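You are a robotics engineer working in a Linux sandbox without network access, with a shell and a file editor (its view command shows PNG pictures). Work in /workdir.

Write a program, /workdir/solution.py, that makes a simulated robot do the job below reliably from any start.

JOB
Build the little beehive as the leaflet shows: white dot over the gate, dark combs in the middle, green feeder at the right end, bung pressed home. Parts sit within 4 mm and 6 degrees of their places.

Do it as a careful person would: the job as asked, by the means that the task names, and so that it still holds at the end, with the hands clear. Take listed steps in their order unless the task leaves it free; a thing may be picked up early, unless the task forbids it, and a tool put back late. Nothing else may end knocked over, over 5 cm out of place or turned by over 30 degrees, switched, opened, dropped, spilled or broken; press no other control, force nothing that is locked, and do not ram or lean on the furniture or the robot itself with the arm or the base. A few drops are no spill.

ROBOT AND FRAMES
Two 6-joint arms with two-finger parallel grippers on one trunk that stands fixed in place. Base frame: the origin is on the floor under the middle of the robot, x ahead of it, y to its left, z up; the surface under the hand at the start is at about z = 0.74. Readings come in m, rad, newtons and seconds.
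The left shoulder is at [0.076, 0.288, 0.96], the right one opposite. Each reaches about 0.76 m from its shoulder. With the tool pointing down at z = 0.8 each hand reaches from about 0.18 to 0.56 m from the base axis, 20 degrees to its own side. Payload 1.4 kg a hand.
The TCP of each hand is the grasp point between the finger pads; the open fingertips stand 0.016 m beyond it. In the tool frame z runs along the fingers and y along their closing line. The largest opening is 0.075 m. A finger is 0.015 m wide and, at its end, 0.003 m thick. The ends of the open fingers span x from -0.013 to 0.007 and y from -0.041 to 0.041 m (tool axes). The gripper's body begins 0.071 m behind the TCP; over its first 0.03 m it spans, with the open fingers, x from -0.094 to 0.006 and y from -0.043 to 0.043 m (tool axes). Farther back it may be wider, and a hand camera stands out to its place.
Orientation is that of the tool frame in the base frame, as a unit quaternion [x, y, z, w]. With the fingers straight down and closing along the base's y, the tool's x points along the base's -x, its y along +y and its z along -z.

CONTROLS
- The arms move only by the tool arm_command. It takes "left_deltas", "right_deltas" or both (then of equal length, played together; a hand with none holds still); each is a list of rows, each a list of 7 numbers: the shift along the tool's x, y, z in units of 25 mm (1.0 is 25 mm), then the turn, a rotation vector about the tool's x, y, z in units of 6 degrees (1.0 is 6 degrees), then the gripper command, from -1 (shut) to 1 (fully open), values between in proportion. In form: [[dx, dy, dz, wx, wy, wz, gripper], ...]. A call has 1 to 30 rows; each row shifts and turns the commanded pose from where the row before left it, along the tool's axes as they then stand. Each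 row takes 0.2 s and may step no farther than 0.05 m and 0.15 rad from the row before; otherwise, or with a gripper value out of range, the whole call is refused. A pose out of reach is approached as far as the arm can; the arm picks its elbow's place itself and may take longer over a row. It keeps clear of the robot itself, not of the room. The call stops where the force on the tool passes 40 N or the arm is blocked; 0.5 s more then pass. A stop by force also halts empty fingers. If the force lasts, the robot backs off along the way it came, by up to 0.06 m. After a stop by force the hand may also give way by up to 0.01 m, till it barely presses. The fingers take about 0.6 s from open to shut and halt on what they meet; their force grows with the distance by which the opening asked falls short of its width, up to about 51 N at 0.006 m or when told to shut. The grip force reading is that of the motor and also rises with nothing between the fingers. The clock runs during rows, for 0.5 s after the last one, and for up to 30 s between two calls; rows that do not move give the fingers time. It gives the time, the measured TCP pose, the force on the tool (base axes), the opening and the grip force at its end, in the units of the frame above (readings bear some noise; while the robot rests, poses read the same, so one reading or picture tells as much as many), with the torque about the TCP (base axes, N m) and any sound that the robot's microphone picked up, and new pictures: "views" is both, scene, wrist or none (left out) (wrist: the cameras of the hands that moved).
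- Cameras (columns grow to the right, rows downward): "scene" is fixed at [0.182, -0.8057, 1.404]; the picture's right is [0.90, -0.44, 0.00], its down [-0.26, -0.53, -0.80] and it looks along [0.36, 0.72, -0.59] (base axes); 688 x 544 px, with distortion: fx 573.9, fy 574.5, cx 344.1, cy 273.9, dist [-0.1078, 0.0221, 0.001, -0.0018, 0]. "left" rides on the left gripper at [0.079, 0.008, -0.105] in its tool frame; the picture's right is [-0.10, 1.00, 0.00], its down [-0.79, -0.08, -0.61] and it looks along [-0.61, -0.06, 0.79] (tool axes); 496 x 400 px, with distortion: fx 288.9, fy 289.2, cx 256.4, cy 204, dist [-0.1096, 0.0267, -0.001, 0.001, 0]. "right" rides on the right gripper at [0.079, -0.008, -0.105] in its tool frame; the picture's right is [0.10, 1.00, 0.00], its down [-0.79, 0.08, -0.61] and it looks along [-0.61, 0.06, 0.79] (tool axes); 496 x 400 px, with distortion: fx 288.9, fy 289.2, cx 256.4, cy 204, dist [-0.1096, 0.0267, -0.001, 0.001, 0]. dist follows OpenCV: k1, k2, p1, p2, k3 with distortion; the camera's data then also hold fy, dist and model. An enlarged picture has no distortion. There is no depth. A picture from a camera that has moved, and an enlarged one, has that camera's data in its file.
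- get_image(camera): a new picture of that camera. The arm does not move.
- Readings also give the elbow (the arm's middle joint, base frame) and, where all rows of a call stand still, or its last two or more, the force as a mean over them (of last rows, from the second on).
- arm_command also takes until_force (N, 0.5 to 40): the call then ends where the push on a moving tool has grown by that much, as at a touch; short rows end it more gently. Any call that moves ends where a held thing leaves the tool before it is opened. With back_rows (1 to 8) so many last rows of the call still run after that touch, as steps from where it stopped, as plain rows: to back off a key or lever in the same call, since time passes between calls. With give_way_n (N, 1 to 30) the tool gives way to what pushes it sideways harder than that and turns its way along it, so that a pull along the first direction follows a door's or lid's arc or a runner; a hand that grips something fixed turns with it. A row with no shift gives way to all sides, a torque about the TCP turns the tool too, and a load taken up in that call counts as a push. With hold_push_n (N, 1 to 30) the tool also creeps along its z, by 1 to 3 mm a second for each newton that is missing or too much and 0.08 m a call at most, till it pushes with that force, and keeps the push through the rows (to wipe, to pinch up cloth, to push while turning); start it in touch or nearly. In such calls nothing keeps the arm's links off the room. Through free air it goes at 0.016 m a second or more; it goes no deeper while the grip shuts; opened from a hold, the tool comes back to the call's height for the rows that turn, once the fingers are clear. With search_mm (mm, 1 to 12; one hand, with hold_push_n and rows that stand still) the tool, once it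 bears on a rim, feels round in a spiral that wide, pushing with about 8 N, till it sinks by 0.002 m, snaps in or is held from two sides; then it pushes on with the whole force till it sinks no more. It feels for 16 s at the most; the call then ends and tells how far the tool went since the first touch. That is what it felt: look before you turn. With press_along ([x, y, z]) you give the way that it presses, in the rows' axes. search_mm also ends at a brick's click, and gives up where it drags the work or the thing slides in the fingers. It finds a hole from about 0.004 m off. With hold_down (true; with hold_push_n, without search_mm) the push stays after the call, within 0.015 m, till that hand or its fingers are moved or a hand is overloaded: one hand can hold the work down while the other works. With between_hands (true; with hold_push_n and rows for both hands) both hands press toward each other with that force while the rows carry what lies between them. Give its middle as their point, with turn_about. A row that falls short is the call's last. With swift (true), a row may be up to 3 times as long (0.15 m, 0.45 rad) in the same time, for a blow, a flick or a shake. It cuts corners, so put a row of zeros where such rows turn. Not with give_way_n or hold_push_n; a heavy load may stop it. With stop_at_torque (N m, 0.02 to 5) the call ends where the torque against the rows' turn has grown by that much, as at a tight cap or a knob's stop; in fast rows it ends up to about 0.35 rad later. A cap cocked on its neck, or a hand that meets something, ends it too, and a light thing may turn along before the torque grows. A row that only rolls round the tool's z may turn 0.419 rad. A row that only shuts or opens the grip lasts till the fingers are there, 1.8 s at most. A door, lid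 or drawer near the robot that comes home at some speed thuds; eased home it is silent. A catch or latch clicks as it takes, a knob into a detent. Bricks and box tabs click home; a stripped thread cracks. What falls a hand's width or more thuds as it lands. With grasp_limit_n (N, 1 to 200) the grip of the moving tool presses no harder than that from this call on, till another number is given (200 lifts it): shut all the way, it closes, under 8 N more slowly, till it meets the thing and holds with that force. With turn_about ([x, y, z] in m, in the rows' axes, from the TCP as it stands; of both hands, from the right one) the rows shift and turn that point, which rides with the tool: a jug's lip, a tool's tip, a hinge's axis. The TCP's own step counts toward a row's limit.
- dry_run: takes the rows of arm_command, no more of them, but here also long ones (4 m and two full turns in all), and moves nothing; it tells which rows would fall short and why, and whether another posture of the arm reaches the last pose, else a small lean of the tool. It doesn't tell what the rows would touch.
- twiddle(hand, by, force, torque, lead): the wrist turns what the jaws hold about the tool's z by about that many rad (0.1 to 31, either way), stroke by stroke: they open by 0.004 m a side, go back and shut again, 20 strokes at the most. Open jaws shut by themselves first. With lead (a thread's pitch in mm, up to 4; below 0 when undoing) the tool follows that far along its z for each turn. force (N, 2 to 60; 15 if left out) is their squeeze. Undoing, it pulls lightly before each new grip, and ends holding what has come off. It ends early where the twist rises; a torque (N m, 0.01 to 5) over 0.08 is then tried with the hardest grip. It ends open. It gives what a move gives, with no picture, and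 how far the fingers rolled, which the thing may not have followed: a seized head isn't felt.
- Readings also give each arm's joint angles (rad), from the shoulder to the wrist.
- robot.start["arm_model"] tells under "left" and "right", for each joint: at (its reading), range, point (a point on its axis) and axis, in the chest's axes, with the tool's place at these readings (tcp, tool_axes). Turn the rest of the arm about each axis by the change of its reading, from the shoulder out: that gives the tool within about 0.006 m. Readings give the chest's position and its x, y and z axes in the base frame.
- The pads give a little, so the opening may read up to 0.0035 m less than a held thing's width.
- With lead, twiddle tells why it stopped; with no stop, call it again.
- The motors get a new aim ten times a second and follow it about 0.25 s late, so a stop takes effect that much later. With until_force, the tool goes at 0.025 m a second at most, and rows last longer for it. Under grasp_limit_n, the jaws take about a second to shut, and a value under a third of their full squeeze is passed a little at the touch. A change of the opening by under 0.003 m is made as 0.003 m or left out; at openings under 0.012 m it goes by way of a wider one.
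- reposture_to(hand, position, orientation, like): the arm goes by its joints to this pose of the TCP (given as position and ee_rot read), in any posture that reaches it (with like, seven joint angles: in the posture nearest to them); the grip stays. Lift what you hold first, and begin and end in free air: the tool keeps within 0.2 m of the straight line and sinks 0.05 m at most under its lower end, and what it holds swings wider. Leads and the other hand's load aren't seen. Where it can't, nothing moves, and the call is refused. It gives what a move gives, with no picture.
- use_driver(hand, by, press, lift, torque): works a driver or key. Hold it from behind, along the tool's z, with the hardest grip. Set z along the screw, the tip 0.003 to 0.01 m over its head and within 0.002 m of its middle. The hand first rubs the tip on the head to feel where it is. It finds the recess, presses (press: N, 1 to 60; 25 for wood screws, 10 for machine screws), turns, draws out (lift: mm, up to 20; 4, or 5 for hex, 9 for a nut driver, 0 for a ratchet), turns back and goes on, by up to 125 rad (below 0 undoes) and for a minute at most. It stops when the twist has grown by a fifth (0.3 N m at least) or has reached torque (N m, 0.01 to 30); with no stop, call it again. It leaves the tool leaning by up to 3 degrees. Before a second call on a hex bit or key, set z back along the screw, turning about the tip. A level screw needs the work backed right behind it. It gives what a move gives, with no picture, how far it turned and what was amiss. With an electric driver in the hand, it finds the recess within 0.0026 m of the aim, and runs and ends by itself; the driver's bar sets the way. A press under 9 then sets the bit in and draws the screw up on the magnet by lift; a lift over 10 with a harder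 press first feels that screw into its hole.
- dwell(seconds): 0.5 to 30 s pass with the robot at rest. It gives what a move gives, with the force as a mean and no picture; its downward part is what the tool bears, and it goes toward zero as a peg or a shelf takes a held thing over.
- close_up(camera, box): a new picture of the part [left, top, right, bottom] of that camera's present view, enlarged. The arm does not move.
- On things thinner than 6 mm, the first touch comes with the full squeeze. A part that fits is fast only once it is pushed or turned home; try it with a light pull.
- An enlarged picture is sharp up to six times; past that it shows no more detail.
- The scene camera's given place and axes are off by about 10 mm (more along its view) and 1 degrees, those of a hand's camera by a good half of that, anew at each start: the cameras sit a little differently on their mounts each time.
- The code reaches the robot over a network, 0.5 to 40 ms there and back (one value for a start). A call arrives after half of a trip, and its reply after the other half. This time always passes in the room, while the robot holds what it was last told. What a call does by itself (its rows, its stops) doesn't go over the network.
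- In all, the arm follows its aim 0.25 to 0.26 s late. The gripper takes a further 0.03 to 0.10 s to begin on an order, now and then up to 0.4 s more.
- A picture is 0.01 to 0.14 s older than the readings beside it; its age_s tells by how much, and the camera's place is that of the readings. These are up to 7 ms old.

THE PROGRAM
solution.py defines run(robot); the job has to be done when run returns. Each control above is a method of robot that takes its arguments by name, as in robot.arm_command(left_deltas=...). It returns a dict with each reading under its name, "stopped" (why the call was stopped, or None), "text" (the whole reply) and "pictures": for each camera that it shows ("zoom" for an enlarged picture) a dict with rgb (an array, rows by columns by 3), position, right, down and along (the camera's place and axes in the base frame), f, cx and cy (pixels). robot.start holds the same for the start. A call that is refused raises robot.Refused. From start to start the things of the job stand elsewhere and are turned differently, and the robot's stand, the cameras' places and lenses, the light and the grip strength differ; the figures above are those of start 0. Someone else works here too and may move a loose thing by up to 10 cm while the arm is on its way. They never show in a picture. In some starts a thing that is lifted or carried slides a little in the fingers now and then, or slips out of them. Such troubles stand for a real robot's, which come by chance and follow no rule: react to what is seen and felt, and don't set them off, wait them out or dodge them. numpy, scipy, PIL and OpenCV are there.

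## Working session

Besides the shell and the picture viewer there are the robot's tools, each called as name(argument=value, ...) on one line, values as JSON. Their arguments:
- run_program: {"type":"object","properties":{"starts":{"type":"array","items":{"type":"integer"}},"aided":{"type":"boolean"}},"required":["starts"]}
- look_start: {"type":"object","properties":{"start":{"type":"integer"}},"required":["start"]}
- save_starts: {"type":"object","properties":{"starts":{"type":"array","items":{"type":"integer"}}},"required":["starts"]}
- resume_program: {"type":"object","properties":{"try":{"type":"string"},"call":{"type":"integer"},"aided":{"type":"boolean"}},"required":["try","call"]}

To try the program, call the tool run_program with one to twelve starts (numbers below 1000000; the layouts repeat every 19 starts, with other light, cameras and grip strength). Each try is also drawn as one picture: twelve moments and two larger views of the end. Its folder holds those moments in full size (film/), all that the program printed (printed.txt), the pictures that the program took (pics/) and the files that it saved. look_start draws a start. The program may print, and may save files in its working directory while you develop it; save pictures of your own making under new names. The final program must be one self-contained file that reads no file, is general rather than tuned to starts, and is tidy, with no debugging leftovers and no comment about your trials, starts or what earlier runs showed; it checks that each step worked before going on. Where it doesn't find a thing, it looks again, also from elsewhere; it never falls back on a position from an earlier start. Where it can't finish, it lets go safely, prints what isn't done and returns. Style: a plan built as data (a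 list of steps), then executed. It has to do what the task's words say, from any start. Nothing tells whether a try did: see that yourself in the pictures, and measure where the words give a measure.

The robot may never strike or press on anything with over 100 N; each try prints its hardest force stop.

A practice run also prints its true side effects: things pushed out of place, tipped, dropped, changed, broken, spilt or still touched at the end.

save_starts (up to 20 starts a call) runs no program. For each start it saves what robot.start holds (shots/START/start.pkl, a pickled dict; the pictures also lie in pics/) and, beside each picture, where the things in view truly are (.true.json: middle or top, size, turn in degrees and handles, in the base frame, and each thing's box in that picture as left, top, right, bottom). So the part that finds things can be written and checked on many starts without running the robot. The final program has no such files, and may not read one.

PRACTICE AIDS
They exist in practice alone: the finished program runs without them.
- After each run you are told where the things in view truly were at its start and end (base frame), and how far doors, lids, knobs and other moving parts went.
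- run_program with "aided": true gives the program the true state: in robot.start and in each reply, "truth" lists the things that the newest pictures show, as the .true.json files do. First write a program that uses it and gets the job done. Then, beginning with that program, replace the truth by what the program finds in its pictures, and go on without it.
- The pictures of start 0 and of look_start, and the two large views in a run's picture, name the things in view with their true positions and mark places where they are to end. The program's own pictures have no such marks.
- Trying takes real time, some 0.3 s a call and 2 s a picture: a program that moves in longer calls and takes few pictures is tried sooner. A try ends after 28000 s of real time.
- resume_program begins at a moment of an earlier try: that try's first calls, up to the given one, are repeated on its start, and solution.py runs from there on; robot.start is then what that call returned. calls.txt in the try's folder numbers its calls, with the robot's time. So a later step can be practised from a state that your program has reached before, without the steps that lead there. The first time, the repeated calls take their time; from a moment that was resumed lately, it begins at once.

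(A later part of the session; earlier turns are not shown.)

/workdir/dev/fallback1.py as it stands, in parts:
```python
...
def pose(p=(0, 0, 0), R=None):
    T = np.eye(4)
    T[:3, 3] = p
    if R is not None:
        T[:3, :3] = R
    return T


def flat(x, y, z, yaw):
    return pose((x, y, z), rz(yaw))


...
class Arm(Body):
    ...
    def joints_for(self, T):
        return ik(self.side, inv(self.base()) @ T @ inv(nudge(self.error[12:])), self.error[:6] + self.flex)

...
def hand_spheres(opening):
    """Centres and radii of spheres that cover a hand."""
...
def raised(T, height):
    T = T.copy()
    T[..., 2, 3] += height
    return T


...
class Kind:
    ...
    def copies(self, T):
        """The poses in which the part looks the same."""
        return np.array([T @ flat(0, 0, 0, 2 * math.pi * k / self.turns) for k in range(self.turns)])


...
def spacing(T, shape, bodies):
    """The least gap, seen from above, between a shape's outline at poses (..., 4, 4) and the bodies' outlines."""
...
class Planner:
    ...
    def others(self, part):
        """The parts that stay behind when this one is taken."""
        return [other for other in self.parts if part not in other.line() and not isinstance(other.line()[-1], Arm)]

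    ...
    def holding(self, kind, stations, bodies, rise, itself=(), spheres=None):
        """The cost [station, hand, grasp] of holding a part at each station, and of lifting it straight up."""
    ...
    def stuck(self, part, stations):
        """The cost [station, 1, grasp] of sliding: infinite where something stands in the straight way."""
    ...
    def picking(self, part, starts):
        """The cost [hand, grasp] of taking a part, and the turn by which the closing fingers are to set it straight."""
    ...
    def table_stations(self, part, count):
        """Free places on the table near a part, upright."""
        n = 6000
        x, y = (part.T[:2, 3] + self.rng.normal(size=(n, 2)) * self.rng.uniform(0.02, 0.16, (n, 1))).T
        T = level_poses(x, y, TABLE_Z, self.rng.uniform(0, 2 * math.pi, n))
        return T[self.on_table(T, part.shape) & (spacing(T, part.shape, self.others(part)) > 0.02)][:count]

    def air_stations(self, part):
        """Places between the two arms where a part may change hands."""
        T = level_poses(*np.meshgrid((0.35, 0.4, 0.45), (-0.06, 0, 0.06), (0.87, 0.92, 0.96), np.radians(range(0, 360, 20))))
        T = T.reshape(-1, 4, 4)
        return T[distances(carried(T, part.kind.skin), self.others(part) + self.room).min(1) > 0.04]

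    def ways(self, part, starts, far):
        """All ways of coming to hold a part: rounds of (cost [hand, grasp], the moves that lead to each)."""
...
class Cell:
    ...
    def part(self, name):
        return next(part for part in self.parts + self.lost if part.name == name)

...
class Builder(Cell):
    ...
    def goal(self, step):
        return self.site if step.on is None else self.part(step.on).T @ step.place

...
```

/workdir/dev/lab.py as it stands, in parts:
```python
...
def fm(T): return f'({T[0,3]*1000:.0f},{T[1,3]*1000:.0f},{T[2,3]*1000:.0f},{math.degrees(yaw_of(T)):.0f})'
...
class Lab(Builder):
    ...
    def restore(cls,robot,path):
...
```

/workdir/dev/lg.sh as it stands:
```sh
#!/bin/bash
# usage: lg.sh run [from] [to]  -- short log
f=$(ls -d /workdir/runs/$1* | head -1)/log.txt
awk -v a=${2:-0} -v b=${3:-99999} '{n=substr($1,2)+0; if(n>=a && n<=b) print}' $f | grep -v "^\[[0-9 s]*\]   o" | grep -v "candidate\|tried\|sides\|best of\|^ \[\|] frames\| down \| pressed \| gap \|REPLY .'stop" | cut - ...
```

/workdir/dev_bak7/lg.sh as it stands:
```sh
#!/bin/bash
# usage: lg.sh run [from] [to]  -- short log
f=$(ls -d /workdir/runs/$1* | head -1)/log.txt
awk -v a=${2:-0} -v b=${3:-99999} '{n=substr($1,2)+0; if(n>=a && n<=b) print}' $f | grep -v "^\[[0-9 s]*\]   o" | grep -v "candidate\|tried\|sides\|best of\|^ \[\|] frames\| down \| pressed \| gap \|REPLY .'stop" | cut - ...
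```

```bash
cd /workdir/dev; cat s1_kin.py; cat s4_arm.py
```

```text
import contextlib
import math

import cv2
import numpy as np
from scipy.spatial.transform import Rotation

# ---------------------------------------------------------------- geometry

UP = np.array([0.0, 0.0, 1.0])


def rot(v):
    return cv2.Rodrigues(np.asarray(v, float).reshape(3, 1))[0]


def rotvec(R):
    return Rotation.from_matrix(R).as_rotvec()


def rx(a):
    return rot([a, 0, 0])


def ry(a):
    return rot([0, a, 0])


def rz(a):
    return rot([0, 0, a])


def pose(p=(0, 0, 0), R=None):
    T = np.eye(4)
    T[:3, 3] = p
    if R is not None:
        T[:3, :3] = R
    return T


def flat(x, y, z, yaw):
    return pose((x, y, z), rz(yaw))


def inv(T):
    R = T[:3, :3].T
    return pose(-R @ T[:3, 3], R)


def apply(T, P):
    return np.asarray(P, float) @ T[:3, :3].T + T[:3, 3]


def shifted(T, d):
    return pose(T[:3, 3] + np.asarray(d, float), T[:3, :3])


def yaw_of(T):
    return math.atan2(T[1, 0] - T[0, 1], T[0, 0] + T[1, 1])


def wrap(a, period=2 * math.pi):
    return (a + period / 2) % period - period / 2


def unit(v):
    v = np.asarray(v, float)
    return v / (np.linalg.norm(v, axis=-1, keepdims=True) + 1e-12)


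def gap(A, B):
    """Distance and angle between two poses."""
    return np.linalg.norm(A[:3, 3] - B[:3, 3]), np.linalg.norm(rotvec(A[:3, :3].T @ B[:3, :3]))


def nudge(d):
    return pose(d[:3], rot(d[3:]))


def twist(A, B):
    """The shift and turn, in the axes of one pose, that lead to another."""
    D = inv(A) @ B
    return np.r_[D[:3, 3], rotvec(D[:3, :3])]


def adjoint(T):
    R = T[:3, :3]
    return np.block([[R, np.cross(T[:3, 3], R.T).T], [0 * R, R]])


def blend(A, B, t):
    R = A[:3, :3] @ rot(t * rotvec(A[:3, :3].T @ B[:3, :3]))
    return pose(A[:3, 3] + t * (B[:3, 3] - A[:3, 3]), R)


# ---------------------------------------------------------------- arm kinematics

SIDE = {"left": 1.0, "right": -1.0}
OTHER = {"left": "right", "right": "left"}
UPPER, FORE, BEND, WRIST, HIP = 0.264, 0.2523, 0.24, 0.0744, 0.02
LIMBS = ((UPPER, 42, 0), (FORE, 38, 25), (WRIST, 35, 45))
TCP = np.array([0.044, 0.0, 0.1658])
LOW = np.array([-2.5, -1.53, 0.24, -1.535, -1.535, -2.059])
HIGH = np.array([2.5, 2.05, 3.05, 1.535, 1.535, 2.059])


def shoulder(hand):
    return np.array([0.06, 0.3 * SIDE[hand], 0.96])


def joints_of(hand, angles):
    """The six moving joints, with the same signs for both arms."""
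    s, q = -SIDE[hand], angles
    return np.array([s * q[0], q[1], q[3], q[4], s * (q[5] - math.pi / 2), s * q[6]])


def chain(hand, q):
    """For joint angles (..., 6): the tool pose, and a point on each joint's axis with the axis itself."""
    q = np.asarray(q, float)
    c, s = np.cos(q)[..., None], np.sin(q)[..., None]
    out = c[..., 0, :] * [1, 0, 0] + s[..., 0, :] * [0, 1, 0]
    across = np.cross(UP, out)
    points = [shoulder(hand) + 0 * out, shoulder(hand) + HIP * out]
    for length, a in ((UPPER, q[..., 1:2]), (FORE, q[..., 1:2] + q[..., 2:3] - BEND), (WRIST, q[..., 1:4].sum(-1)[..., None])):
        along = np.sin(a) * out + np.cos(a) * UP
        points.append(points[-1] + length * along)
    hinge = np.cross(across, along)
    y, z = c[..., 4, :] * across + s[..., 4, :] * along, c[..., 4, :] * along - s[..., 4, :] * across
    T = np.zeros(q.shape[:-1] + (4, 4))
    T[..., :3, :3] = np.stack([c[..., 5, :] * hinge + s[..., 5, :] * y, c[..., 5, :] * y - s[..., 5, :] * hinge, z], -1)
    T[..., :3, 3], T[..., 3, 3] = points[-1] + T[..., :3, :3] @ TCP, 1.0
    return T, np.stack(points + points[-1:], -2), np.stack([UP + 0 * out, across, across, across, hinge, z], -2)


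def fk(hand, q):
    return chain(hand, q)[0]


def jacobian(hand, q):
    T, points, axes = chain(hand, q)
    return np.vstack([np.cross(axes, T[:3, 3] - points).T, axes.T])


def ik(hand, T, offset=0.0):
    """Joint readings for tool poses (..., 4, 4), and their least margin to a limit in rad."""
    R = T[..., :3, :3]
    w = T[..., :3, 3] - R @ TCP - shoulder(hand)
    q0 = np.arctan2(w[..., 1], w[..., 0])
    c, s = np.cos(q0)[..., None], np.sin(q0)[..., None]
    out, across, up = c * R[..., 0, :] + s * R[..., 1, :], c * R[..., 1, :] - s * R[..., 0, :], R[..., 2, :]
    pitch = np.arctan2(out[..., 2], up[..., 2]) % (2 * math.pi)
    q4 = -np.arcsin(np.clip(across[..., 2], -1, 1))
    q5 = np.arctan2(across[..., 0], across[..., 1])
    r = np.hypot(w[..., 0], w[..., 1]) - HIP - WRIST * np.sin(pitch)
    z = w[..., 2] - WRIST * np.cos(pitch)
    cosine = (r * r + z * z - UPPER ** 2 - FORE ** 2) / (2 * UPPER * FORE)
    bend = np.arccos(np.clip(cosine, -1, 1))
    q1 = np.arctan2(r, z) - np.arctan2(FORE * np.sin(bend), UPPER + FORE * np.cos(bend))
    q = np.stack([q0, q1, bend + BEND, pitch - q1 - bend - BEND, q4, q5], -1) - offset
    margin = np.minimum(q - LOW, HIGH - q)
    reserve = UPPER + FORE - np.hypot(r, z) - 0.003  # an arm that is nearly straight cannot be steered
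    margin[..., 2] = np.minimum(HIGH[2] - q[..., 2], np.minimum(8 * reserve, 30 * reserve))
    return q, margin.min(-1)


def tool_axes(heading, lean=0.0, side=0.0):
    """Fingers down and leaning towards the heading; the camera trails behind."""
    return rz(heading) @ ry(math.pi - lean) @ rx(side)
from s3_see import *  #dev
import itertools

# ---------------------------------------------------------------- arms

OPEN = 0.075
CHOICES = np.array(list(itertools.product((0.0, 1.0), repeat=6)))
STIFFNESS = np.array([80.0, 80, 80, 10, 10, 10])
FLEX = 0.16  # how far the links give under a load, as a share of what the motors give
MASSES = ((1.4, 2), (1.2, 3), (0.4, 4), (0.9, 6))  # of each link, and how many joints bear it
LANDING = np.array([0.0010, 0.0025, 0.0025, 0.0022, 0.002, 0.002])  # how exactly each joint can be moved
MOST_URGE = np.array([0.008, 0.018, 0.018, 0.03, 0.03, 0.03])


class Mishap(Exception):
    """Something did not go as expected; the step is looked at anew."""


class Astray(Mishap):
    def __init__(self, part):
        super().__init__(f"the {part.name} is not where it was")
        self.part = part


def read_pose(reading, side):
    return pose(reading[side + "_position"], Rotation.from_quat(reading[side + "_ee_rot"]).as_matrix())


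def camera_pose(picture):
    axes = np.c_[picture["right"], picture["down"], picture["along"]]
    return pose(picture["position"], Rotation.from_matrix(axes).as_matrix())


def miss_of(T, goal):
    """The shift and turn, in the room's axes, that would take a pose to the goal."""
    return np.r_[goal[:3, 3] - T[:3, 3], rotvec(goal[:3, :3] @ T[:3, :3].T)]


class Servo:
    """Learns by how much the aims of an arm's joints must lead them, and where the commanded pose really is.

    State: per joint a bias, a dry friction, a friction that grows with the torque and a passing error;
    then the shift and turn of the commanded pose, and the weight in the hand.
    """
    PASSING, OFFSET, LOAD = slice(18, 24), slice(24, 30), 30

    def __init__(self, side, q):
        self.side = side
        self.x = np.r_[0, 2, -3, 0, 0, 0, 5, 6, 12, 8, 10.5, 11, 0, 140, 40, 60, 80, 0, np.zeros(13)] / 1000
        self.P = np.diag(np.r_[1.5, [4] * 5, 1.5, 3, 3, 3, 2, 2, 0, [35] * 4, 0, np.zeros(13)] ** 2) / 1e6
        self.restart(q)

    def forget(self, where, sigma):
        self.x[where] = self.P[where] = self.P[:, where] = 0.0
        self.P[where, where] = np.diag(np.square(sigma)) if np.ndim(sigma) else sigma ** 2

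    def restart(self, q):
        """The commanded pose is the measured one."""
        self.forget(self.OFFSET, [0.0015] * 3 + [0.004] * 3)
        self.command, self.sense = fk(self.side, q), np.zeros(6)
        self.pivot = pose(self.command[:3, 3])

    def bear(self, weight):
        self.forget(self.LOAD, 0.25 * weight)
        self.x[self.LOAD] = weight

    def offset(self):
        return self.pivot @ nudge(self.x[self.OFFSET]) @ inv(self.pivot)

    def aim(self):
        return ik(self.side, self.offset() @ self.command)[0]

    def rows(self, aim):
        """The steps of the commanded pose that lead to this aim."""
        goal = inv(self.offset()) @ fk(self.side, aim)
        length, angle = gap(self.command, goal)
        parts = int(max(length / 0.048, angle / 0.145)) + 1
        stops, self.command = [blend(self.command, goal, k / parts) for k in range(parts + 1)], goal
        return [twist(a, b) for a, b in zip(stops, stops[1:])]

    def terms(self, q, lever):
        """The lead per unit of each state; `lever` is the lead per newton in the hand."""
        T, points, axes = chain(self.side, q)
        middles = [*(points[1:4] + points[2:5]) / 2, apply(T, (-0.044, 0, -0.1))]
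        torque = sum(9.81 * mass * np.cross(axes, middle - points)[:, 2] * (np.arange(6) < joints)
                     for middle, (mass, joints) in zip(middles, MASSES))
        strain = np.abs(torque / STIFFNESS + self.x[self.LOAD] * lever)
        return np.c_[np.eye(6), np.diag(self.sense), np.diag(self.sense * strain), np.eye(6), np.zeros((6, 6)), lever]

    def pass_by(self, change):
        keep = np.ones(len(self.x))
        keep[self.PASSING] = np.exp(-np.abs(change) / 0.15 - np.linalg.norm(change) / 1.0)
        self.x, self.P = self.x * keep, self.P * keep * keep[:, None] + np.diag((1 - keep ** 2) * 0.003 ** 2)

    def urge(self, more):
        """Leads joints that stuck by that much more."""
        self.x[self.PASSING] = np.clip(self.x[self.PASSING] + more, -MOST_URGE, MOST_URGE)
        self.P[self.PASSING, self.PASSING] += np.diag(more ** 2)

    def learn(self, aim, q, lever, moved):
        H = self.terms(q, lever)
        surprise, J = (aim - q - H @ self.x)[moved], jacobian(self.side, aim)
        back = np.linalg.solve(J.T @ J + 1e-5 * np.eye(6), J.T)
        H[:, self.OFFSET] = -back @ adjoint(inv(pose(fk(self.side, aim)[:3, 3])) @ self.pivot)
        H, loose = H[moved], 0.0007 * back[moved, :3]
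        S = H @ self.P @ H.T + loose @ loose.T + 0.0022 ** 2 * np.eye(len(H))
        S += np.diag(np.maximum(surprise ** 2 / 4 - np.diag(S), 0))
        K = np.linalg.solve(S, H @ self.P).T
        self.x, self.P = self.x + K @ surprise, self.P - K @ S @ K.T


class Arm(Body):
    """A hand at its true pose; it learns how far its readings are off."""

    def __init__(self, side, robot, belief, on_reply):
        mount = inv(read_pose(robot.start, side)) @ camera_pose(robot.start["pictures"][side])
        super().__init__(side)
        self.side, self.robot, self.belief, self.on_reply = side, robot, belief, on_reply
        self.error = np.zeros(18)  # joint offsets; shift and tilt of the shoulder; a passing error of the hand
        self.camera = Body(side + " camera", None, mount, self)
        self.fingers = [Body("finger", finger_shape(sign), None, self) for sign in (-1, 1)]
        self.limbs = [Body("limb", link_shape(*size)) for size in LIMBS]
        self.q, self.held = joints_of(side, robot.start[side + "_joint angles"]), None
        self.servo, self.flex, self.sagged = Servo(side, self.q), np.zeros(6), False
        usual = ik(side, pose(shoulder(side) + [0.35, 0, -0.1], tool_axes(0)))[0]
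        mix = np.eye(18)
        mix[6:9, :6] = -jacobian(side, usual)[:3]
        sigma = np.r_[0.008, 0.012, 0.012, 0.055, 0.035, 0.05, [0.004] * 3, [0.007] * 3, [0.001] * 3, [0.003] * 3]
        self.unknown = mix @ np.diag(sigma ** 2) @ mix.T
        belief.reset(self, self.unknown)
        self.read(robot.start)
        self.opening = self.gap
        self.calibrate(View(robot.start["pictures"][side], self.camera))

    def calibrate(self, view):
        """Finds how the camera really sits on the hand from where it shows the fingers."""
        given, cov, tried = self.camera.local, spread((5, 5, 9), 0.45), []
        for shift in itertools.product((-0.006, 0, 0.006), (-0.007, 0, 0.007), (-0.012, 0, 0.012)):
            self.camera.local = given @ pose(shift)
            share, count, _ = Fit([view], self.fingers, self.fingers, [self.camera], cov).run(56).quality()
            tried.append((share * count / (count + 20), self.camera.local[:3, 3]))
        self.camera.local = pose(max(tried, key=lambda each: each[0])[1], given[:3, :3])
        self.belief.reset(self.camera, cov)
        self.belief.absorb(self.belief.fit([view], self.fingers, self.fingers, 12))
        self.belief.fade(self.camera, np.ones(6), spread(0.4, 0.05))
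        self.shape = palm_shape(self.camera.local)

    def base(self):
        at = pose(shoulder(self.side))
        return at @ nudge(self.error[6:12]) @ inv(at)

    def pose_at(self, q):
        return self.base() @ fk(self.side, q + self.error[:6] + self.flex) @ nudge(self.error[12:])

    def joints_for(self, T):
        return ik(self.side, inv(self.base()) @ T @ inv(nudge(self.error[12:])), self.error[:6] + self.flex)

    def joints_at(self, q):
        """Points on the joints from the shoulder to the wrist."""
        return apply(self.base(), chain(self.side, q + self.error[:6])[1][..., 1:5, :])

    def link(self):
        turn = np.kron(np.eye(2), self.local[:3, :3].T)
        return np.hstack([turn @ jacobian(self.side, self.q + self.error[:6]),
                          adjoint(inv(self.local) @ pose(shoulder(self.side))), np.eye(6)])

    def correct(self, change, found):
        self.error = self.error + change
        if found is not None:
            self.error[12:] = 0
            self.error[12:] = twist(self.pose_at(self.q), found)
        self.local = self.pose_at(self.q)

    def read(self, reading):
        side, before = self.side, self.q
        q = joints_of(side, reading[side + "_joint angles"])
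        weight = np.array([7.0, 7, 7, 1, 1, 1])
        J, miss = jacobian(side, q) * weight[:, None], miss_of(fk(side, q), read_pose(reading, side)) * weight
        self.q = q + np.linalg.solve(J.T @ J + np.eye(6), J.T @ miss)
        self.gap = reading[side + "_finger_gap"]
        moved = np.linalg.norm(self.q - before)
        if moved > 0.002:
            self.servo.pass_by(self.q - before)
            keep = math.exp(-moved / 0.6)
            self.error[12:] *= keep
            self.unsettle((1 - keep ** 2) * spread(1.0, 0.2) + spread(0.2, 0.04), keep)
        self.flex = -FLEX * self.effort(self.q, self.servo.x[Servo.LOAD] * UP)
        self.local = self.pose_at(self.q)
        for finger, sign in zip(self.fingers, (-1, 1)):
            finger.local = pose((0, sign * self.gap / 2, 0))
        points, across = self.joints_at(self.q), rz(self.q[0])[:, 1]
        for limb, a, b in zip(self.limbs, points, points[1:]):
            limb.local = pose(a, np.c_[np.cross(across, unit(b - a)), across, unit(b - a)])

    def effort(self, q, force):
        """How far the aim must lead each joint to put a force on what the hand holds."""
        T, points, axes = chain(self.side, q + self.error[:6])
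        middle = T[:3, 3] if self.held is None else apply(T @ self.held.local, self.held.shape.centre)
        return np.cross(axes, middle - points) @ force / STIFFNESS

    def bodies(self):
        return [self] + self.fingers + self.limbs

    def unsettle(self, cov, keep=1.0):
        """Adds to the doubt about where the hand is just now."""
        full = np.zeros((18, 18))
        full[12:, 12:] = cov
        self.belief.fade(self, np.r_[np.ones(12), np.full(6, keep)], full)

    def send(self, aims):
        """Plays joint aims as rows. An arm that sags far under its load counts as blocked at the very end; that is no mishap."""
        fingers = np.clip(2 * self.opening / OPEN - 1, -1, 1)
        rows = [[*(d[:3] / 0.025), *(d[3:] / math.radians(6)), fingers] for aim in aims for d in self.servo.rows(aim)]
        for first in range(0, len(rows), 30):
            reply = self.robot.arm_command(**{self.side + "_deltas": np.array(rows[first:first + 30]).tolist()})
            self.on_reply(reply)
            stop = reply["stopped"] or ""
            self.sagged = f"row {len(rows) - first} " in stop and "blocked;" in stop
            if stop:
                self.servo.restart(self.q)
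                if not self.sagged:
                    raise Mishap(stop)

    def led(self, q, push=0.0):
        """The aim that brings the joints to these readings, and then presses down with so many newtons."""
        lever = self.effort(q, UP)
        return np.clip(q + self.servo.terms(q, lever) @ self.servo.x - push * lever, LOW + 0.012, HIGH - 0.012)

    def learn(self, aim, sense):
        """Learns from the joints that were drawn to where they are, in this sense, by this aim."""
        if min(aim[2], self.q[2]) > BEND + 0.2 and not self.sagged:
            self.servo.sense = sense
            self.servo.learn(aim, self.q, self.effort(self.q, UP), sense != 0)
            self.servo.sense = np.zeros(6)

    def arrive(self, aims, q):
        """Plays aims that lead to these joint readings, waits, and takes the strain off; tells the aim at rest."""
        self.servo.sense = np.zeros(6)
        rest = self.led(q)
        self.send(aims + [aims[-1], aims[-1], (aims[-1] + rest) / 2, rest])
        return rest

    def follow(self, path, learn=True):
        """Goes through joint readings, one a row, aiming ahead of each joint by its friction."""
        start, last, aims = self.q, self.q, []
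        for q in path:
            self.servo.sense = np.clip(self.servo.sense + (q - last) / 0.002, -1, 1)
            aims.append(self.led(q))
            last = q
        sense = np.trunc(1.1 * self.servo.sense) * (np.abs(path - start).max(0) > 0.004)
        self.arrive(aims, last)
        if learn:
            self.learn(aims[-1], sense)

    def glide(self, goal, step=0.012, learn=True):
        """Goes straight to a pose."""
        length, angle = gap(self.T, goal)
        n = int(max(length, angle / 3) / step) + 2
        q, margin = self.joints_for(np.array([blend(self.T, goal, (k + 1) / n) for k in range(n)]))
        if margin.min() < -0.06:
            raise Mishap("out of reach")
        self.follow(q, learn)

    def motions(self, offset):
        """How each joint moves a pose that rides on the hand."""
        J = jacobian(self.side, self.q + self.error[:6])
        J[:3] += np.cross(J[3:].T, self.T[:3, :3] @ offset[:3, 3]).T
        return J

    def settle(self, goal, within, offset=np.eye(4), tries=8, hover=0.0):
        """Brings a pose that rides on the hand to the goal, moving no more joints than is worth it.

        With `hover` it stays that far above, on the arc along which the shoulder alone will dip it to the goal.
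        """
        within = np.r_[np.array(within[:3]) / 1000, np.radians(within[3:])]
        axes = np.kron(np.eye(2), rz(-yaw_of(goal)) if goal[2, 2] > 0.9 else rz(-self.q[0] + self.q[5])) / within[:, None]
        more = np.zeros(6)
        if self.joints_for(shifted(goal, hover * UP) @ inv(offset))[1] < -0.03:
            raise Mishap("out of reach")
        for left in range(tries, -1, -1):
            J, before, shear = self.motions(offset), self.q, np.eye(6)
            if hover:
                shear[:, 2] = np.where(np.arange(6) == 2, 1.0, -J[:, 1] / J[2, 1])
            miss = axes @ (shear @ miss_of(self.T @ offset, goal) + np.r_[hover * UP, 0, 0, 0])
            if np.abs(miss).max() < 1 or not left:
                return np.abs(miss).max()
            A = (axes @ shear @ J) * CHOICES[:, None]
            steps = np.linalg.solve(A.transpose(0, 2, 1) @ A + 400 * np.eye(6), (miss @ A)[..., None])
            cost = ((miss - (A @ steps)[..., 0]) ** 2).sum(1) + ((A * LANDING) ** 2).sum((1, 2)) + 0.02 * CHOICES.sum(1)
            step = np.clip(steps[1 + cost[1:].argmin(), :, 0], -0.1, 0.1)
            sense = self.servo.sense = np.sign(np.round(step, 6))
            aim = self.led(before + step)
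            rest = self.arrive([(aim + self.servo.aim()) / 2, aim], before + step)
            moved = self.q - before
            slid = (np.abs(moved) > 0.004) & (moved * sense <= 0)
            stuck = (moved * sense < 0.3 * np.abs(step)) & ~slid
            self.learn(np.where(slid, rest, aim), np.where(slid, np.sign(moved), sense * ~stuck))
            more = stuck * np.minimum(0.5 * (np.abs(step) + more) + 1.3 * LANDING, MOST_URGE / 2)
            self.servo.urge(more * sense)

    def ease_to(self, aim, step=0.025, back=False):
        last = self.servo.aim()
        way = list(np.linspace(last, aim, int(np.abs(aim - last).max() / step) + 3)[1:]) + [aim]
        self.send(way + (way[::-1] + [last] if back else []))

    def dip(self, q, offset, depth):
        """Lowers a pose that rides on the hand by the shoulder alone; friction holds the other joints."""
        self.servo.sense = np.eye(6)[1]
        self.ease_to(self.led(q - depth / self.motions(offset)[2, 1] * self.servo.sense), 0.015)

    def press(self, force, q):
        """Presses down on what the hand bears on at these joint readings."""
        self.servo.sense = np.clip(-force * self.effort(q, UP) / 0.004, -1, 1)
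        self.ease_to(self.led(q, force * (1 + FLEX)))

    def push(self, force, q):
        """Presses like that for a moment only."""
        self.servo.sense = np.clip(-force * self.effort(q, UP) / 0.004, -1, 1)
        aim = self.led(q, force * (1 + FLEX))
        self.ease_to(aim, max(0.04, np.abs(aim - self.servo.aim()).max() / 9), back=True)

    def relax(self, q, weight=0.0):
        """Rests at these joint readings."""
        self.servo.sense = np.zeros(6)
        self.servo.bear(weight)
        self.ease_to(self.led(q), 0.04)

    def grip(self, opening):
        self.opening = opening
        self.send([self.servo.aim()] * 3)
```

View /workdir/runs/032_start1004/film.png

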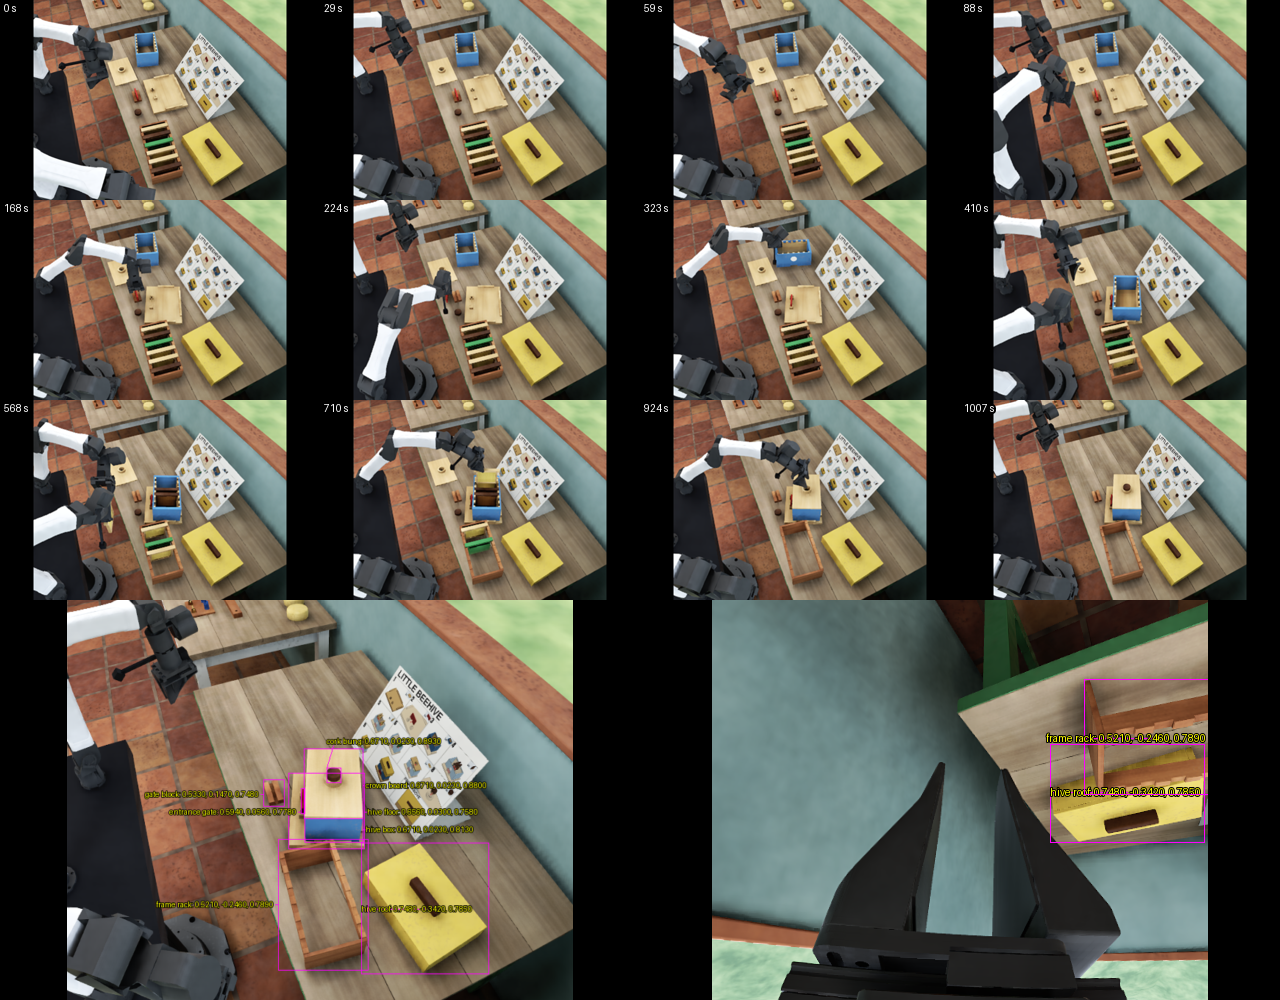

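```bash
cd /workdir/dev; export OMP_NUM_THREADS=1 OPENBLAS_NUM_THREADS=1; cat > t60.py <<'EOF'
# why no route for the roof
from lab import *
import sys,os; os.chdir('/tmp')
class R: start={}; Refused=Exception
c=Lab.restore(R,sys.argv[1]); pl=c.planner
step=c.steps[-1]; part=step.part; kind=part.kind
for p in c.parts: print(p.name,fm(p.T))
print({h:a.error[:12]*1e3 for h,a in c.arms.items()})
cost,skew=pl.picking(part,part.T[None]); print('pick',cost.min(1),np.isfinite(cost).sum(1))
goals=kind.copies(c.goal(step)); others=pl.others(part)
placing=pl.holding(kind,goals,others+c.room,kind.rise,spheres=hand_spheres(kind.width.max())[0]); print('place',placing.min(2))
arm=c.arms['right']
for a in range(-70,71,5):
    turned=np.array([part.T@pose(p)@flat(0,0,0,math.radians(a))@pose(-p) for p in kind.G[:,:3,3]])
    T=turned@kind.G; m=arm.joints_for(T)[1]; m2=arm.joints_for(raised(T,np.where(kind.slide,.03,.075)))[1]; mm=np.minimum(m,m2+.02)
    room=spacing(turned,kind.shape,others)
    o=np.argsort(-mm)[:3]
    print(a,*[f"{math.degrees(math.acos(-kind.G[g][2,2])):.0f}{'s' if kind.slide[g] else ''} x{kind.G[g][0,3]*1e3:.0f} m{m[g]:.2f}/{m2[g]:.2f} room{room[g]*1e3:.0f} |" for g in o])
EOF
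python3 t60.py /workdir/runs/032_start1004/state491.pkl
```

```text
box (675,19,758,-114)
roof (752,-346,739,96)
leaflet (941,43,742,-89)
rack (523,-249,740,82)
comb (682,35,769,-114)
foundation (709,98,769,-114)
foundation (695,66,769,-114)
feeder (641,-58,769,66)
comb (668,4,769,66)
foundation (655,-27,769,66)
floor (660,27,740,-113)
crown board (675,20,868,66)
gate block (536,144,739,85)
gate (597,53,759,-114)
bung (675,20,879,-54)
{'left': array([  2.6,  18. ,  -5.7,  31.9,  13.9,  16.5,   9. ,  -1.8,  -0.9,   0.3, -14.7,  -0.4]), 'right': array([  0.8,  13.5,  -1.2,  20.8, -22.2, -57. ,   7.6,  -4.7,   1. ,  -2.3,  -9.8,  -3.4])}
pick [ inf 10.3] [0 6]
place [[inf  3.]
 [inf  3.]]
-70 70 x-16 m0.23/0.19 room30 | 70s x-24 m0.20/0.20 room39 | 70 x-32 m0.18/0.14 room47 |
-65 70 x-16 m0.15/0.11 room30 | 70s x-24 m0.13/0.12 room38 | 70 x-32 m0.10/0.07 room47 |
-60 70 x-16 m0.07/0.03 room31 | 70s x-24 m0.04/0.03 room39 | 70 x-32 m0.02/-0.09 room44 |
-55 70s x-24 m-0.21/-0.26 room41 | 70 x-16 m-0.11/-0.28 room33 | 70 x-32 m-0.31/-0.48 room44 |
-50 70s x-24 m-0.64/-0.69 room43 | 70 x-16 m-0.53/-0.71 room37 | 70 x-32 m-0.74/-0.93 room50 |
-45 70s x-24 m-1.12/-1.18 room47 | 70 x-16 m-1.00/-1.20 room41 | 70 x-32 m-1.23/-1.44 room53 |
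-40 70s x-24 m-1.70/-1.76 room52 | 70 x-16 m-1.56/-1.78 room47 | 70 x-32 m-1.82/-2.04 room57 |
-35 70s x-24 m-2.37/-2.45 room62 | 70 x-16 m-2.22/-2.46 room57 | 54s x24 m-2.42/-2.55 room34 |
-30 54s x24 m-2.92/-3.05 room46 | 70s x-24 m-3.17/-3.25 room56 | 70 x-16 m-3.00/-3.25 room52 |
-25 54s x24 m-3.45/-3.58 room56 | 45s x24 m-3.66/-3.81 room56 | 54s x0 m-3.77/-3.90 room54 |
-20 54s x24 m-4.00/-4.13 room65 | 45s x24 m-4.07/-4.22 room65 | 35s x24 m-4.21/-4.37 room65 |
-15 45s x24 m-4.49/-4.64 room60 | 35s x24 m-4.50/-4.66 room60 | 54s x24 m-4.55/-4.67 room60 |
-10 25s x24 m-4.73/-4.90 room53 | 12s x24 m-4.73/-4.91 room53 | 12s x24 m-4.75/-4.93 room53 |
-5 25s x24 m-4.70/-4.88 room45 | 35s x0 m-4.73/-4.90 room45 | 45s x-24 m-4.75/-4.90 room45 |
0 54s x-24 m-4.26/-4.39 room38 | 54s x0 m-4.35/-4.48 room38 | 45s x-24 m-4.34/-4.48 room38 |
5 54s x-24 m-3.72/-3.85 room44 | 54s x0 m-3.80/-3.93 room42 | 70s x24 m-3.88/-3.96 room40 |
10 70s x24 m-2.99/-3.07 room42 | 70 x16 m-2.90/-3.15 room41 | 62s x24 m-3.19/-3.29 room42 |
15 70s x24 m-2.19/-2.26 room37 | 70 x16 m-2.11/-2.35 room35 | 70 x32 m-2.25/-2.49 room39 |
20 70s x24 m-1.50/-1.57 room33 | 70 x16 m-1.44/-1.66 room30 | 70 x32 m-1.55/-1.77 room35 |
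25 70s x24 m-0.92/-0.98 room30 | 70 x16 m-0.88/-1.08 room27 | 70 x32 m-0.96/-1.16 room33 |
30 70s x24 m-0.43/-0.48 room28 | 70 x16 m-0.39/-0.58 room24 | 70 x32 m-0.45/-0.64 room31 |
35 70s x24 m0.00/-0.04 room27 | 70 x16 m0.01/-0.15 room23 | 70 x32 m-0.02/-0.19 room31 |
40 70s x24 m0.10/0.09 room27 | 70 x16 m0.10/0.06 room22 | 70 x32 m0.10/0.05 room31 |
45 70s x24 m0.19/0.18 room28 | 70 x16 m0.19/0.15 room23 | 70 x32 m0.19/0.15 room33 |
50 70s x24 m0.27/0.26 room30 | 70 x16 m0.26/0.23 room25 | 70 x32 m0.26/0.23 room35 |
55 70s x24 m0.33/0.32 room33 | 70 x32 m0.33/0.30 room39 | 70 x16 m0.33/0.29 room28 |
60 70s x24 m0.39/0.38 room37 | 70 x32 m0.39/0.35 room43 | 70 x16 m0.38/0.35 room32 |
65 70s x24 m0.43/0.43 room42 | 70 x32 m0.43/0.40 room48 | 70 x16 m0.43/0.39 room37 |
70 70s x24 m0.46/0.46 room48 | 70 x32 m0.47/0.44 room55 | 70 x16 m0.46/0.43 room42 |
```

```bash
cd /workdir/dev; export OMP_NUM_THREADS=1 OPENBLAS_NUM_THREADS=1; cat > t61.py <<'EOF'
from lab import *
import sys,os; os.chdir('/tmp')
class R: start={}; Refused=Exception
c=Lab.restore(R,sys.argv[1]); pl=c.planner
step=c.steps[-1]; part=step.part; kind=part.kind
others=pl.others(part)
nm=lambda g:f"{math.degrees(math.acos(-kind.G[g][2,2])):.0f}{'s' if kind.slide[g] else ''}x{kind.G[g][0,3]*1e3:.0f}h{int(kind.G[g][0,2]>0)}"
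cost,skew=pl.picking(part,part.T[None]); G=np.nonzero(np.isfinite(cost[1]))[0]
print([(nm(g),round(cost[1,g],1),round(math.degrees(skew[1,g]))) for g in G])
table=pl.table_stations(part,260); print(len(table),table[:,:2,3].min(0),table[:,:2,3].max(0))
at=pl.holding(kind,table,others+c.room,kind.rise); st=pl.stuck(part,table)
for g in G: print(nm(g),np.isfinite(at[:,1,g]).sum(),np.isfinite(at[:,1,g]+st[:,0,g]).sum())
air=pl.air_stations(part); print(len(air)); aa=pl.holding(kind,air,others+c.room,0.)
for g in G: print(nm(g),np.isfinite(aa[:,1,g]).sum())
t=time.time();r=pl.ways(part,part.T[None],True); print(time.time()-t)
for k,(cst,_) in enumerate(r): print(k,[[nm(g) for g in np.nonzero(np.isfinite(cst[h]))[0]] for h in (0,1)])
goals=kind.copies(c.goal(step))
placing=pl.holding(kind,goals,others+c.room,kind.rise,spheres=hand_spheres(kind.width.max())[0]); print('place',[[(nm(g),round(placing[s,1,g])) for g in np.nonzero(np.isfinite(placing[s,1]))[0]] for s in (0,1)])
print('place L',[[(nm(g),round(placing[s,0,g])) for g in np.nonzero(np.isfinite(placing[s,0]))[0]] for s in (0,1)])
EOF
python3 t61.py /workdir/runs/032_start1004/state491.pkl
```

```text
[('62x16h0', np.float64(11.4), 50), ('70x16h0', np.float64(11.4), 50), ('62x32h0', np.float64(11.6), 50), ('70x32h0', np.float64(10.7), 50), ('62sx24h0', np.float64(10.4), 50), ('70sx24h0', np.float64(10.3), 50)]
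260 [ 0.7 -0.4] [ 0.8 -0.3]
62x16h0 33 33
70x16h0 47 47
62x32h0 18 18
70x32h0 29 29
62sx24h0 27 27
70sx24h0 41 41
294
62x16h0 115
70x16h0 117
62x32h0 113
70x32h0 115
62sx24h0 115
70sx24h0 115
0.4694550037384033
0 [[], ['62x16h0', '70x16h0', '62x32h0', '70x32h0', '62sx24h0', '70sx24h0']]
1 [[], ['54x16h0', '62x16h0', '70x16h0', '54x32h0', '62x32h0', '70x32h0', '54sx0h0', '54sx24h0', '62sx24h0', '70sx24h0']]
2 [[], ['54x0h0', '54x16h0', '62x16h0', '70x16h0', '54x32h0', '62x32h0', '70x32h0', '54sx0h0', '54sx24h0', '62sx24h0', '70sx24h0']]
3 [['25x-32h1', '35x-32h1', '45x-32h1', '54x-32h1', '62x-32h1', '70x-32h1', '35x-16h1', '45x-16h1', '54x-16h1', '62x-16h1', '70x-16h1'], []]
4 [['25x-32h1', '35x-32h1', '45x-32h1', '54x-32h1', '62x-32h1', '70x-32h1', '35x-16h1', '45x-16h1', '54x-16h1', '62x-16h1', '70x-16h1'], []]
5 [['25x-32h1', '35x-32h1', '45x-32h1', '54x-32h1', '62x-32h1', '70x-32h1', '35x-16h1', '45x-16h1', '54x-16h1', '62x-16h1', '70x-16h1'], []]
place [[('70sx24h0', 3)], [('70sx-24h1', 3)]]
place L [[], []]
```

```bash
cd /workdir/dev; export OMP_NUM_THREADS=1 OPENBLAS_NUM_THREADS=1; cat >> t61.py <<'EOF'
arm=c.arms['right']
for s in (0,):
  for g in range(len(kind.G)):
    T=goals[s]@kind.G[g]
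    q,m=arm.joints_for(np.array([raised(T,h) for h in (0,.03,.05,.075)]))
    if m.max()>-.3: print(nm(g),np.round(m,2).tolist(),np.round(q[0],2).tolist(),np.round(q[-1],2).tolist())
EOF
python3 t61.py /workdir/runs/032_start1004/state491.pkl | tail -12; ./lg.sh 032_start1004 0 60 | grep -i "site\|ROUTE\|FOUND"; sed -n 1,181p s2_shape.py
```

```text
1 [[], ['54x16h0', '62x16h0', '70x16h0', '54x32h0', '62x32h0', '70x32h0', '54sx0h0', '54sx24h0', '62sx24h0', '70sx24h0']]
2 [[], ['54x0h0', '54x16h0', '62x16h0', '70x16h0', '54x32h0', '62x32h0', '70x32h0', '54sx0h0', '54sx24h0', '62sx24h0', '70sx24h0']]
3 [['25x-32h1', '35x-32h1', '45x-32h1', '54x-32h1', '62x-32h1', '70x-32h1', '35x-16h1', '45x-16h1', '54x-16h1', '62x-16h1', '70x-16h1'], []]
4 [['25x-32h1', '35x-32h1', '45x-32h1', '54x-32h1', '62x-32h1', '70x-32h1', '35x-16h1', '45x-16h1', '54x-16h1', '62x-16h1', '70x-16h1'], []]
5 [['25x-32h1', '35x-32h1', '45x-32h1', '54x-32h1', '62x-32h1', '70x-32h1', '35x-16h1', '45x-16h1', '54x-16h1', '62x-16h1', '70x-16h1'], []]
place [[('70sx24h0', 3)], [('70sx-24h1', 3)]]
place L [[], []]
70x16h0 [0.09, 0.03, -0.06, -0.31] [0.32, 1.1, 0.72, 0.22, -0.75, -0.3] [0.32, 1.2, 0.24, 0.6, -0.76, -0.3]
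62x32h0 [-0.06, -0.33, -0.54, -0.83] [0.32, 1.22, 0.37, 0.63, -0.7, -0.42] [0.32, 1.15, 0.24, 0.82, -0.7, -0.42]
70x32h0 [0.17, 0.11, 0.06, -0.03] [0.3, 1.03, 0.86, 0.16, -0.77, -0.32] [0.3, 1.11, 0.41, 0.53, -0.77, -0.32]
62sx24h0 [-0.27, -0.56, -0.77, -1.06] [0.33, 1.27, 0.24, 0.7, -0.69, -0.41] [0.33, 1.14, 0.24, 0.83, -0.69, -0.41]
70sx24h0 [0.12, 0.05, 0.0, -0.26] [0.31, 1.06, 0.77, 0.22, -0.76, -0.31] [0.31, 1.18, 0.24, 0.63, -0.76, -0.31]
[31 88s 103] FOUND  box 4,-0[16] roo 5,0 rac 4,-0 com 4,-0 fou 4,-0 fou 4,-0 fee 3,-0 com 4,-0 fou 3,-0 flo 4,-1[23] cro 3,-0 gat 3,-0 gat 3,-0 bun 2,
[31 88s 143] site [652.5  18.8] -114.88986057356966 [ 1.5 11.  21.9 10.2  4.  10.1 10.1  2.1  2.7  1.8  1.7 13.7]
[31 88s 143] ROUTE floor (698,101,740,-97) l35s[-34 -68]>(652,19,740,-115) 0.6
[53 161s 197] ROUTE gate (535,144,745,85) l12[0 0]>(481,158,740,-110)r54[0 0]>(596,53,759,-113) 10.8
from s1_kin import *  #dev
from scipy.spatial import ConvexHull

# ---------------------------------------------------------------- solid models (mm)

TABLE_Z = 0.74
RACK_SLOTS = 41 * (np.arange(6) - 2.5)
ANY, TABLE, PINE, BLUE, YELLOW, RED, GREEN, DARK, TEAK, WHITE, BLACK, WAX, CORK, BAR = range(14)


def block(x, y, z, stuff):
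    return np.array([[i, j, k] for i in x for j in y for k in z], float), stuff


def prism(axis, span, outline, stuff):
    """A convex outline in the other two axes, drawn out along the given one."""
    return np.array([np.insert(np.array(p, float), axis, s) for s in span for p in outline]), stuff


def circle(radius, n=24):
    a = 2 * math.pi * np.arange(n + 1) / n
    return radius * np.c_[np.cos(a), np.sin(a)]


def mirrored(solids, axis):
    flip = np.where(np.arange(3) == axis, -1.0, 1.0)
    return solids + [(v * flip, stuff) for v, stuff in solids]


class Shape:
    """A union of convex solids: can be hit by rays, and knows points along its edges.

    A solid is its corners with one material, or with one for the faces across each axis.
    """

    def __init__(self, solids, spacing=0.0015):
        self.verts = np.vstack([v for v, _ in solids]) / 1000
        planes, owner, edges, first = [], [], [], 0
        for index, (v, _) in enumerate(solids):
            v = v / 1000
            faces = ConvexHull(v).equations
            faces = faces[np.unique(np.round(faces, 5) + 0.0, axis=0, return_index=True)[1]]
            on = np.abs(v @ faces[:, :3].T + faces[:, 3]) < 1e-7
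            for i, j in zip(*np.nonzero(np.triu(on.astype(int) @ on.T.astype(int), 1) >= 2)):
                a, b = np.nonzero(on[i] & on[j])[0][:2]
                edges.append((first + i, first + j, len(owner) + a, len(owner) + b))
            planes.append(faces)
            owner += [index] * len(faces)
            first += len(v)
        self.planes, self.owner = np.vstack(planes), np.array(owner)
        self.starts = np.nonzero(np.diff(self.owner, prepend=-1))[0]
        self.stuff = np.array([np.broadcast_to(stuff, 3) for _, stuff in solids])[self.owner, np.abs(self.planes[:, :3]).argmax(1)]
        self.lo, self.hi = self.verts.min(0), self.verts.max(0)
        self.centre, self.radius = (self.lo + self.hi) / 2, np.linalg.norm(self.hi - self.lo) / 2
        self.corners = block(*zip(self.lo, self.hi), ANY)[0]
        self.edges = np.array(edges)
        start = self.verts[self.edges[:, 0]]
        along = self.verts[self.edges[:, 1]] - start
        count = np.maximum(1, (np.linalg.norm(along, axis=1) / spacing).astype(int))
        edge = np.repeat(np.arange(len(edges)), count)
        part = np.concatenate([(np.arange(n) + 0.5) / n for n in count])
        points = start[edge] + part[:, None] * along[edge]
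        normals = self.planes[self.edges[edge, 2:], :3]
        keep = self.depth(points + 5e-5 * normals.sum(1)) > 0
        self.edge, self.part, self.points = edge[keep], part[keep], points[keep]
        self.normals, self.tangent = normals[keep], unit(along)[self.edge]
        turn = np.abs(unit(along) @ unit(along).T)
        joined = np.linalg.norm(self.verts[self.edges[:, :2]][:, None, :, None] - self.verts[self.edges[:, :2]][:, None], axis=-1) < 1e-6
        curved = (joined.any((2, 3)) & (turn > 0.93) & (turn < 0.995)).any(1)
        self.to_end = (np.minimum(part, 1 - part) * np.linalg.norm(along, axis=1)[edge] + curved[edge])[keep]
        self.spacing = spacing

    def depth(self, P):
        """Roughly the distance of points from the shape; negative inside."""
        d = P @ self.planes[:, :3].T + self.planes[:, 3]
        return np.maximum.reduceat(d, self.starts, axis=1).min(1)

    def hit(self, origin, rays):
        """Distance along each ray and the index of the face that it meets first."""
        a = (self.planes[:, :3] @ origin + self.planes[:, 3]).astype(np.float32)
        b = (rays @ self.planes[:, :3].T).astype(np.float32)
        t = -a / np.where(np.abs(b) < 1e-9, 1e-9, b)
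        entering = np.where(b <= -1e-9, t, -9.0)
        enter = np.maximum.reduceat(entering, self.starts, axis=1)
        leave = np.minimum.reduceat(np.where(b > -1e-9, t, 9.0), self.starts, axis=1)
        enter[(enter > leave) | (enter < 0)] = np.inf
        solid = enter.argmin(1)
        face = np.where(self.owner == solid[:, None], entering, -99.0).argmax(1)
        return enter[np.arange(len(rays)), solid], face


def floor_shape():
    side = prism(1, (-33, 67), [(119.4, 16), (130.2, 16), (130.2, 28), (122.4, 28), (119.4, 23)], PINE)
    back = prism(0, (-90, 90), [(91.3, 16), (102, 16), (102, 28), (94.3, 28), (91.3, 23)], PINE)
    post = [block((36.2, 43.6), (-78.5, -57.5), (16, 36), PINE)]
    for s in (-1, 1):
        cheek = [(4.7, 16), (10.5, 16), (10.5, 36), (6.2, 36), (4.7, 34)]
        post.append(prism(0, (24.2, 36.2), [(-68 + s * y, z) for y, z in cheek], PINE))
    return Shape([block((-131, 131), (-103, 103), (0, 16), PINE), back] + mirrored([side] + post, 0))


def box_shape():
    walls = [block((-104, 104), (67, 73), (0, 110), BLUE), block((-104, 104), (-73, -67), (10, 110), BLUE)]
    walls += mirrored([block((104, 118), (-73, 73), (0, 110), BLUE), block((24.5, 104), (-73, -67), (0, 10), BLUE)], 0)
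    teeth = [prism(1, (59, 67), [(x - 7.4, 97), (x + 7.4, 97), (x + 7.4, 107), (x + 4.5, 110), (x - 4.5, 110),
                                 (x - 7.4, 107)], PINE) for x in range(-68, 69, 34)]
    teeth += mirrored([prism(1, (59, 67), [(94.6, 97), (104, 97), (104, 110), (97.5, 110), (94.6, 107)], PINE)], 0)
    ledges = [block((-104, 104), (59, 67), (0, 97), PINE), block((-104, 104), (-67, -59), (10, 97), PINE)]
    dot = prism(1, (-73.3, -72), circle(20.3)[:-1] + [0, 65.4], WHITE)
    return Shape(walls + ledges + mirrored(teeth, 1) + [dot])


def frame_shape(wood, half):
    bars = [block((-9, 9), (-66, 66), (85, 97), wood), block((-7, 7), (-48, 48), (0, 6), wood)]
    return Shape(bars + mirrored([block((-7, 7), (48, 55), (0, 85), wood)], 1)
                 + [block((-half, half), (-48, 48), (6, 85), (WAX, wood, wood))])


def any_frame_shape():
    return Shape([block((-9, 9), (-66, 66), (85, 97), BAR), block((-7, 7), (-55, 55), (0, 85), ANY)])


def feeder_shape():
    trough = prism(2, (1.5, 70.5), circle(3.5, 16)[:5] + (7.5, 51.5), GREEN)[0]
    trough = np.vstack([trough * (i, j, 1) for i in (-1, 1) for j in (-1, 1)])
    return Shape([block((-9, 9), (-66, 66), (85, 97), GREEN), (trough, GREEN)]
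                 + mirrored([block((-6.8, 6.8), (48, 55), (70.5, 85), GREEN)], 1))


def crown_shape():
    outer, inner = circle(26.2), circle(18)
    collar = [prism(2, (8, 24), [outer[k], outer[k + 1], inner[k + 1], inner[k]], PINE) for k in range(24)]
    return Shape([block((-118, 118), (-73, 73), (0, 8), PINE), prism(2, (7, 8.1), inner[:-1], ANY)] + collar)


def roof_shape():
    return Shape([block((-130.3, 130.3), (-85.3, 85.3), (0.2, 64.8), YELLOW), block((-48.7, 48.7), (-10.2, 10.2), (64, 89.7), DARK)])


def bung_shape():
    return Shape([prism(2, (0, 14), circle(16)[:-1], CORK), prism(2, (14, 30), circle(19)[:-1], DARK)], 0.001)


def gate_shape():
    return Shape([block((-35, 35), (-4, 4), (10, 38), RED)] + mirrored([block((12, 35), (-4, 4), (0, 10), RED)], 0), 0.001)


def holder_shape():
    return Shape([block((-40, 40), (-22, 22), (0, 6), TEAK)] + mirrored([block((-40, 40), (5.5, 22), (6, 16), TEAK)], 1))


def rack_shape():
    rail = [block((-125, 125), (58.5, 70), (70, 94), TEAK)]
    rail += [block((max(x - 10, -125), min(x + 10, 125)), (58.5, 70), (94, 98), TEAK) for x in range(-123, 124, 41)]
    return Shape(mirrored([block((125, 133), (-70, 70), (0, 96), TEAK)], 0) + mirrored(rail, 1))


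def finger_shape(sign):
    cuts = [(16, -5.2, 6.9, 0, 2.8), (-12.3, -25.9, 8.3, 0, 6.6), (-49.7, -64.5, 8.9, 3.7, 21.6), (-66, -80, 9, 4.5, 23)]
    rings = [block((x0, x1), (sign * y0, sign * y1), (z,), BLACK)[0] for z, x0, x1, y0, y1 in cuts]
    shape = Shape([(np.vstack(rings[k:k + 2]), BLACK) for k in range(3)], 0.001)
    shape.to_end[shape.points[:, 2] < -0.056] = 0.0  # the roots of the two fingers differ, so their edges are not sought
    return shape


def palm_shape(camera):
    """The gripper's body and motor, and the camera on its stalk."""
    cube = apply(camera, block((-12.5, 12.5), (-12.5, 12.5), (-25, -0.5), BLACK)[0] / 1000) * 1000
    ends = [block((x,), (y - 6, y + 6), (z - 6, z + 6), BLACK)[0] for x, y, z in ((-16, 0, -114), cube.mean(0))]
    motor = prism(2, (-200, -90), circle(31, 8)[:-1] + [-44, 0], BLACK)
    return Shape([block((-94, 6), (-43, 43), (-92, -64), BLACK), block((-100, -72), (-22, 22), (-118, -92), BLACK),
                  motor, (np.vstack(ends), BLACK), (cube, BLACK)], 0.012)


def link_shape(length, half, nose):
    return Shape([block((-half - nose, half), (-half, half), (-half, 1000 * length + half), ANY)], 0.04)


def leaflet_shape():
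    board = prism(0, (-210, 210), [(-96.5, 0), (-93, 0), (55, 263), (52, 265)], WHITE)
    return Shape([board, block((-210, 210), (-90, 96.5), (0, 2), ANY)], 0.003)
```

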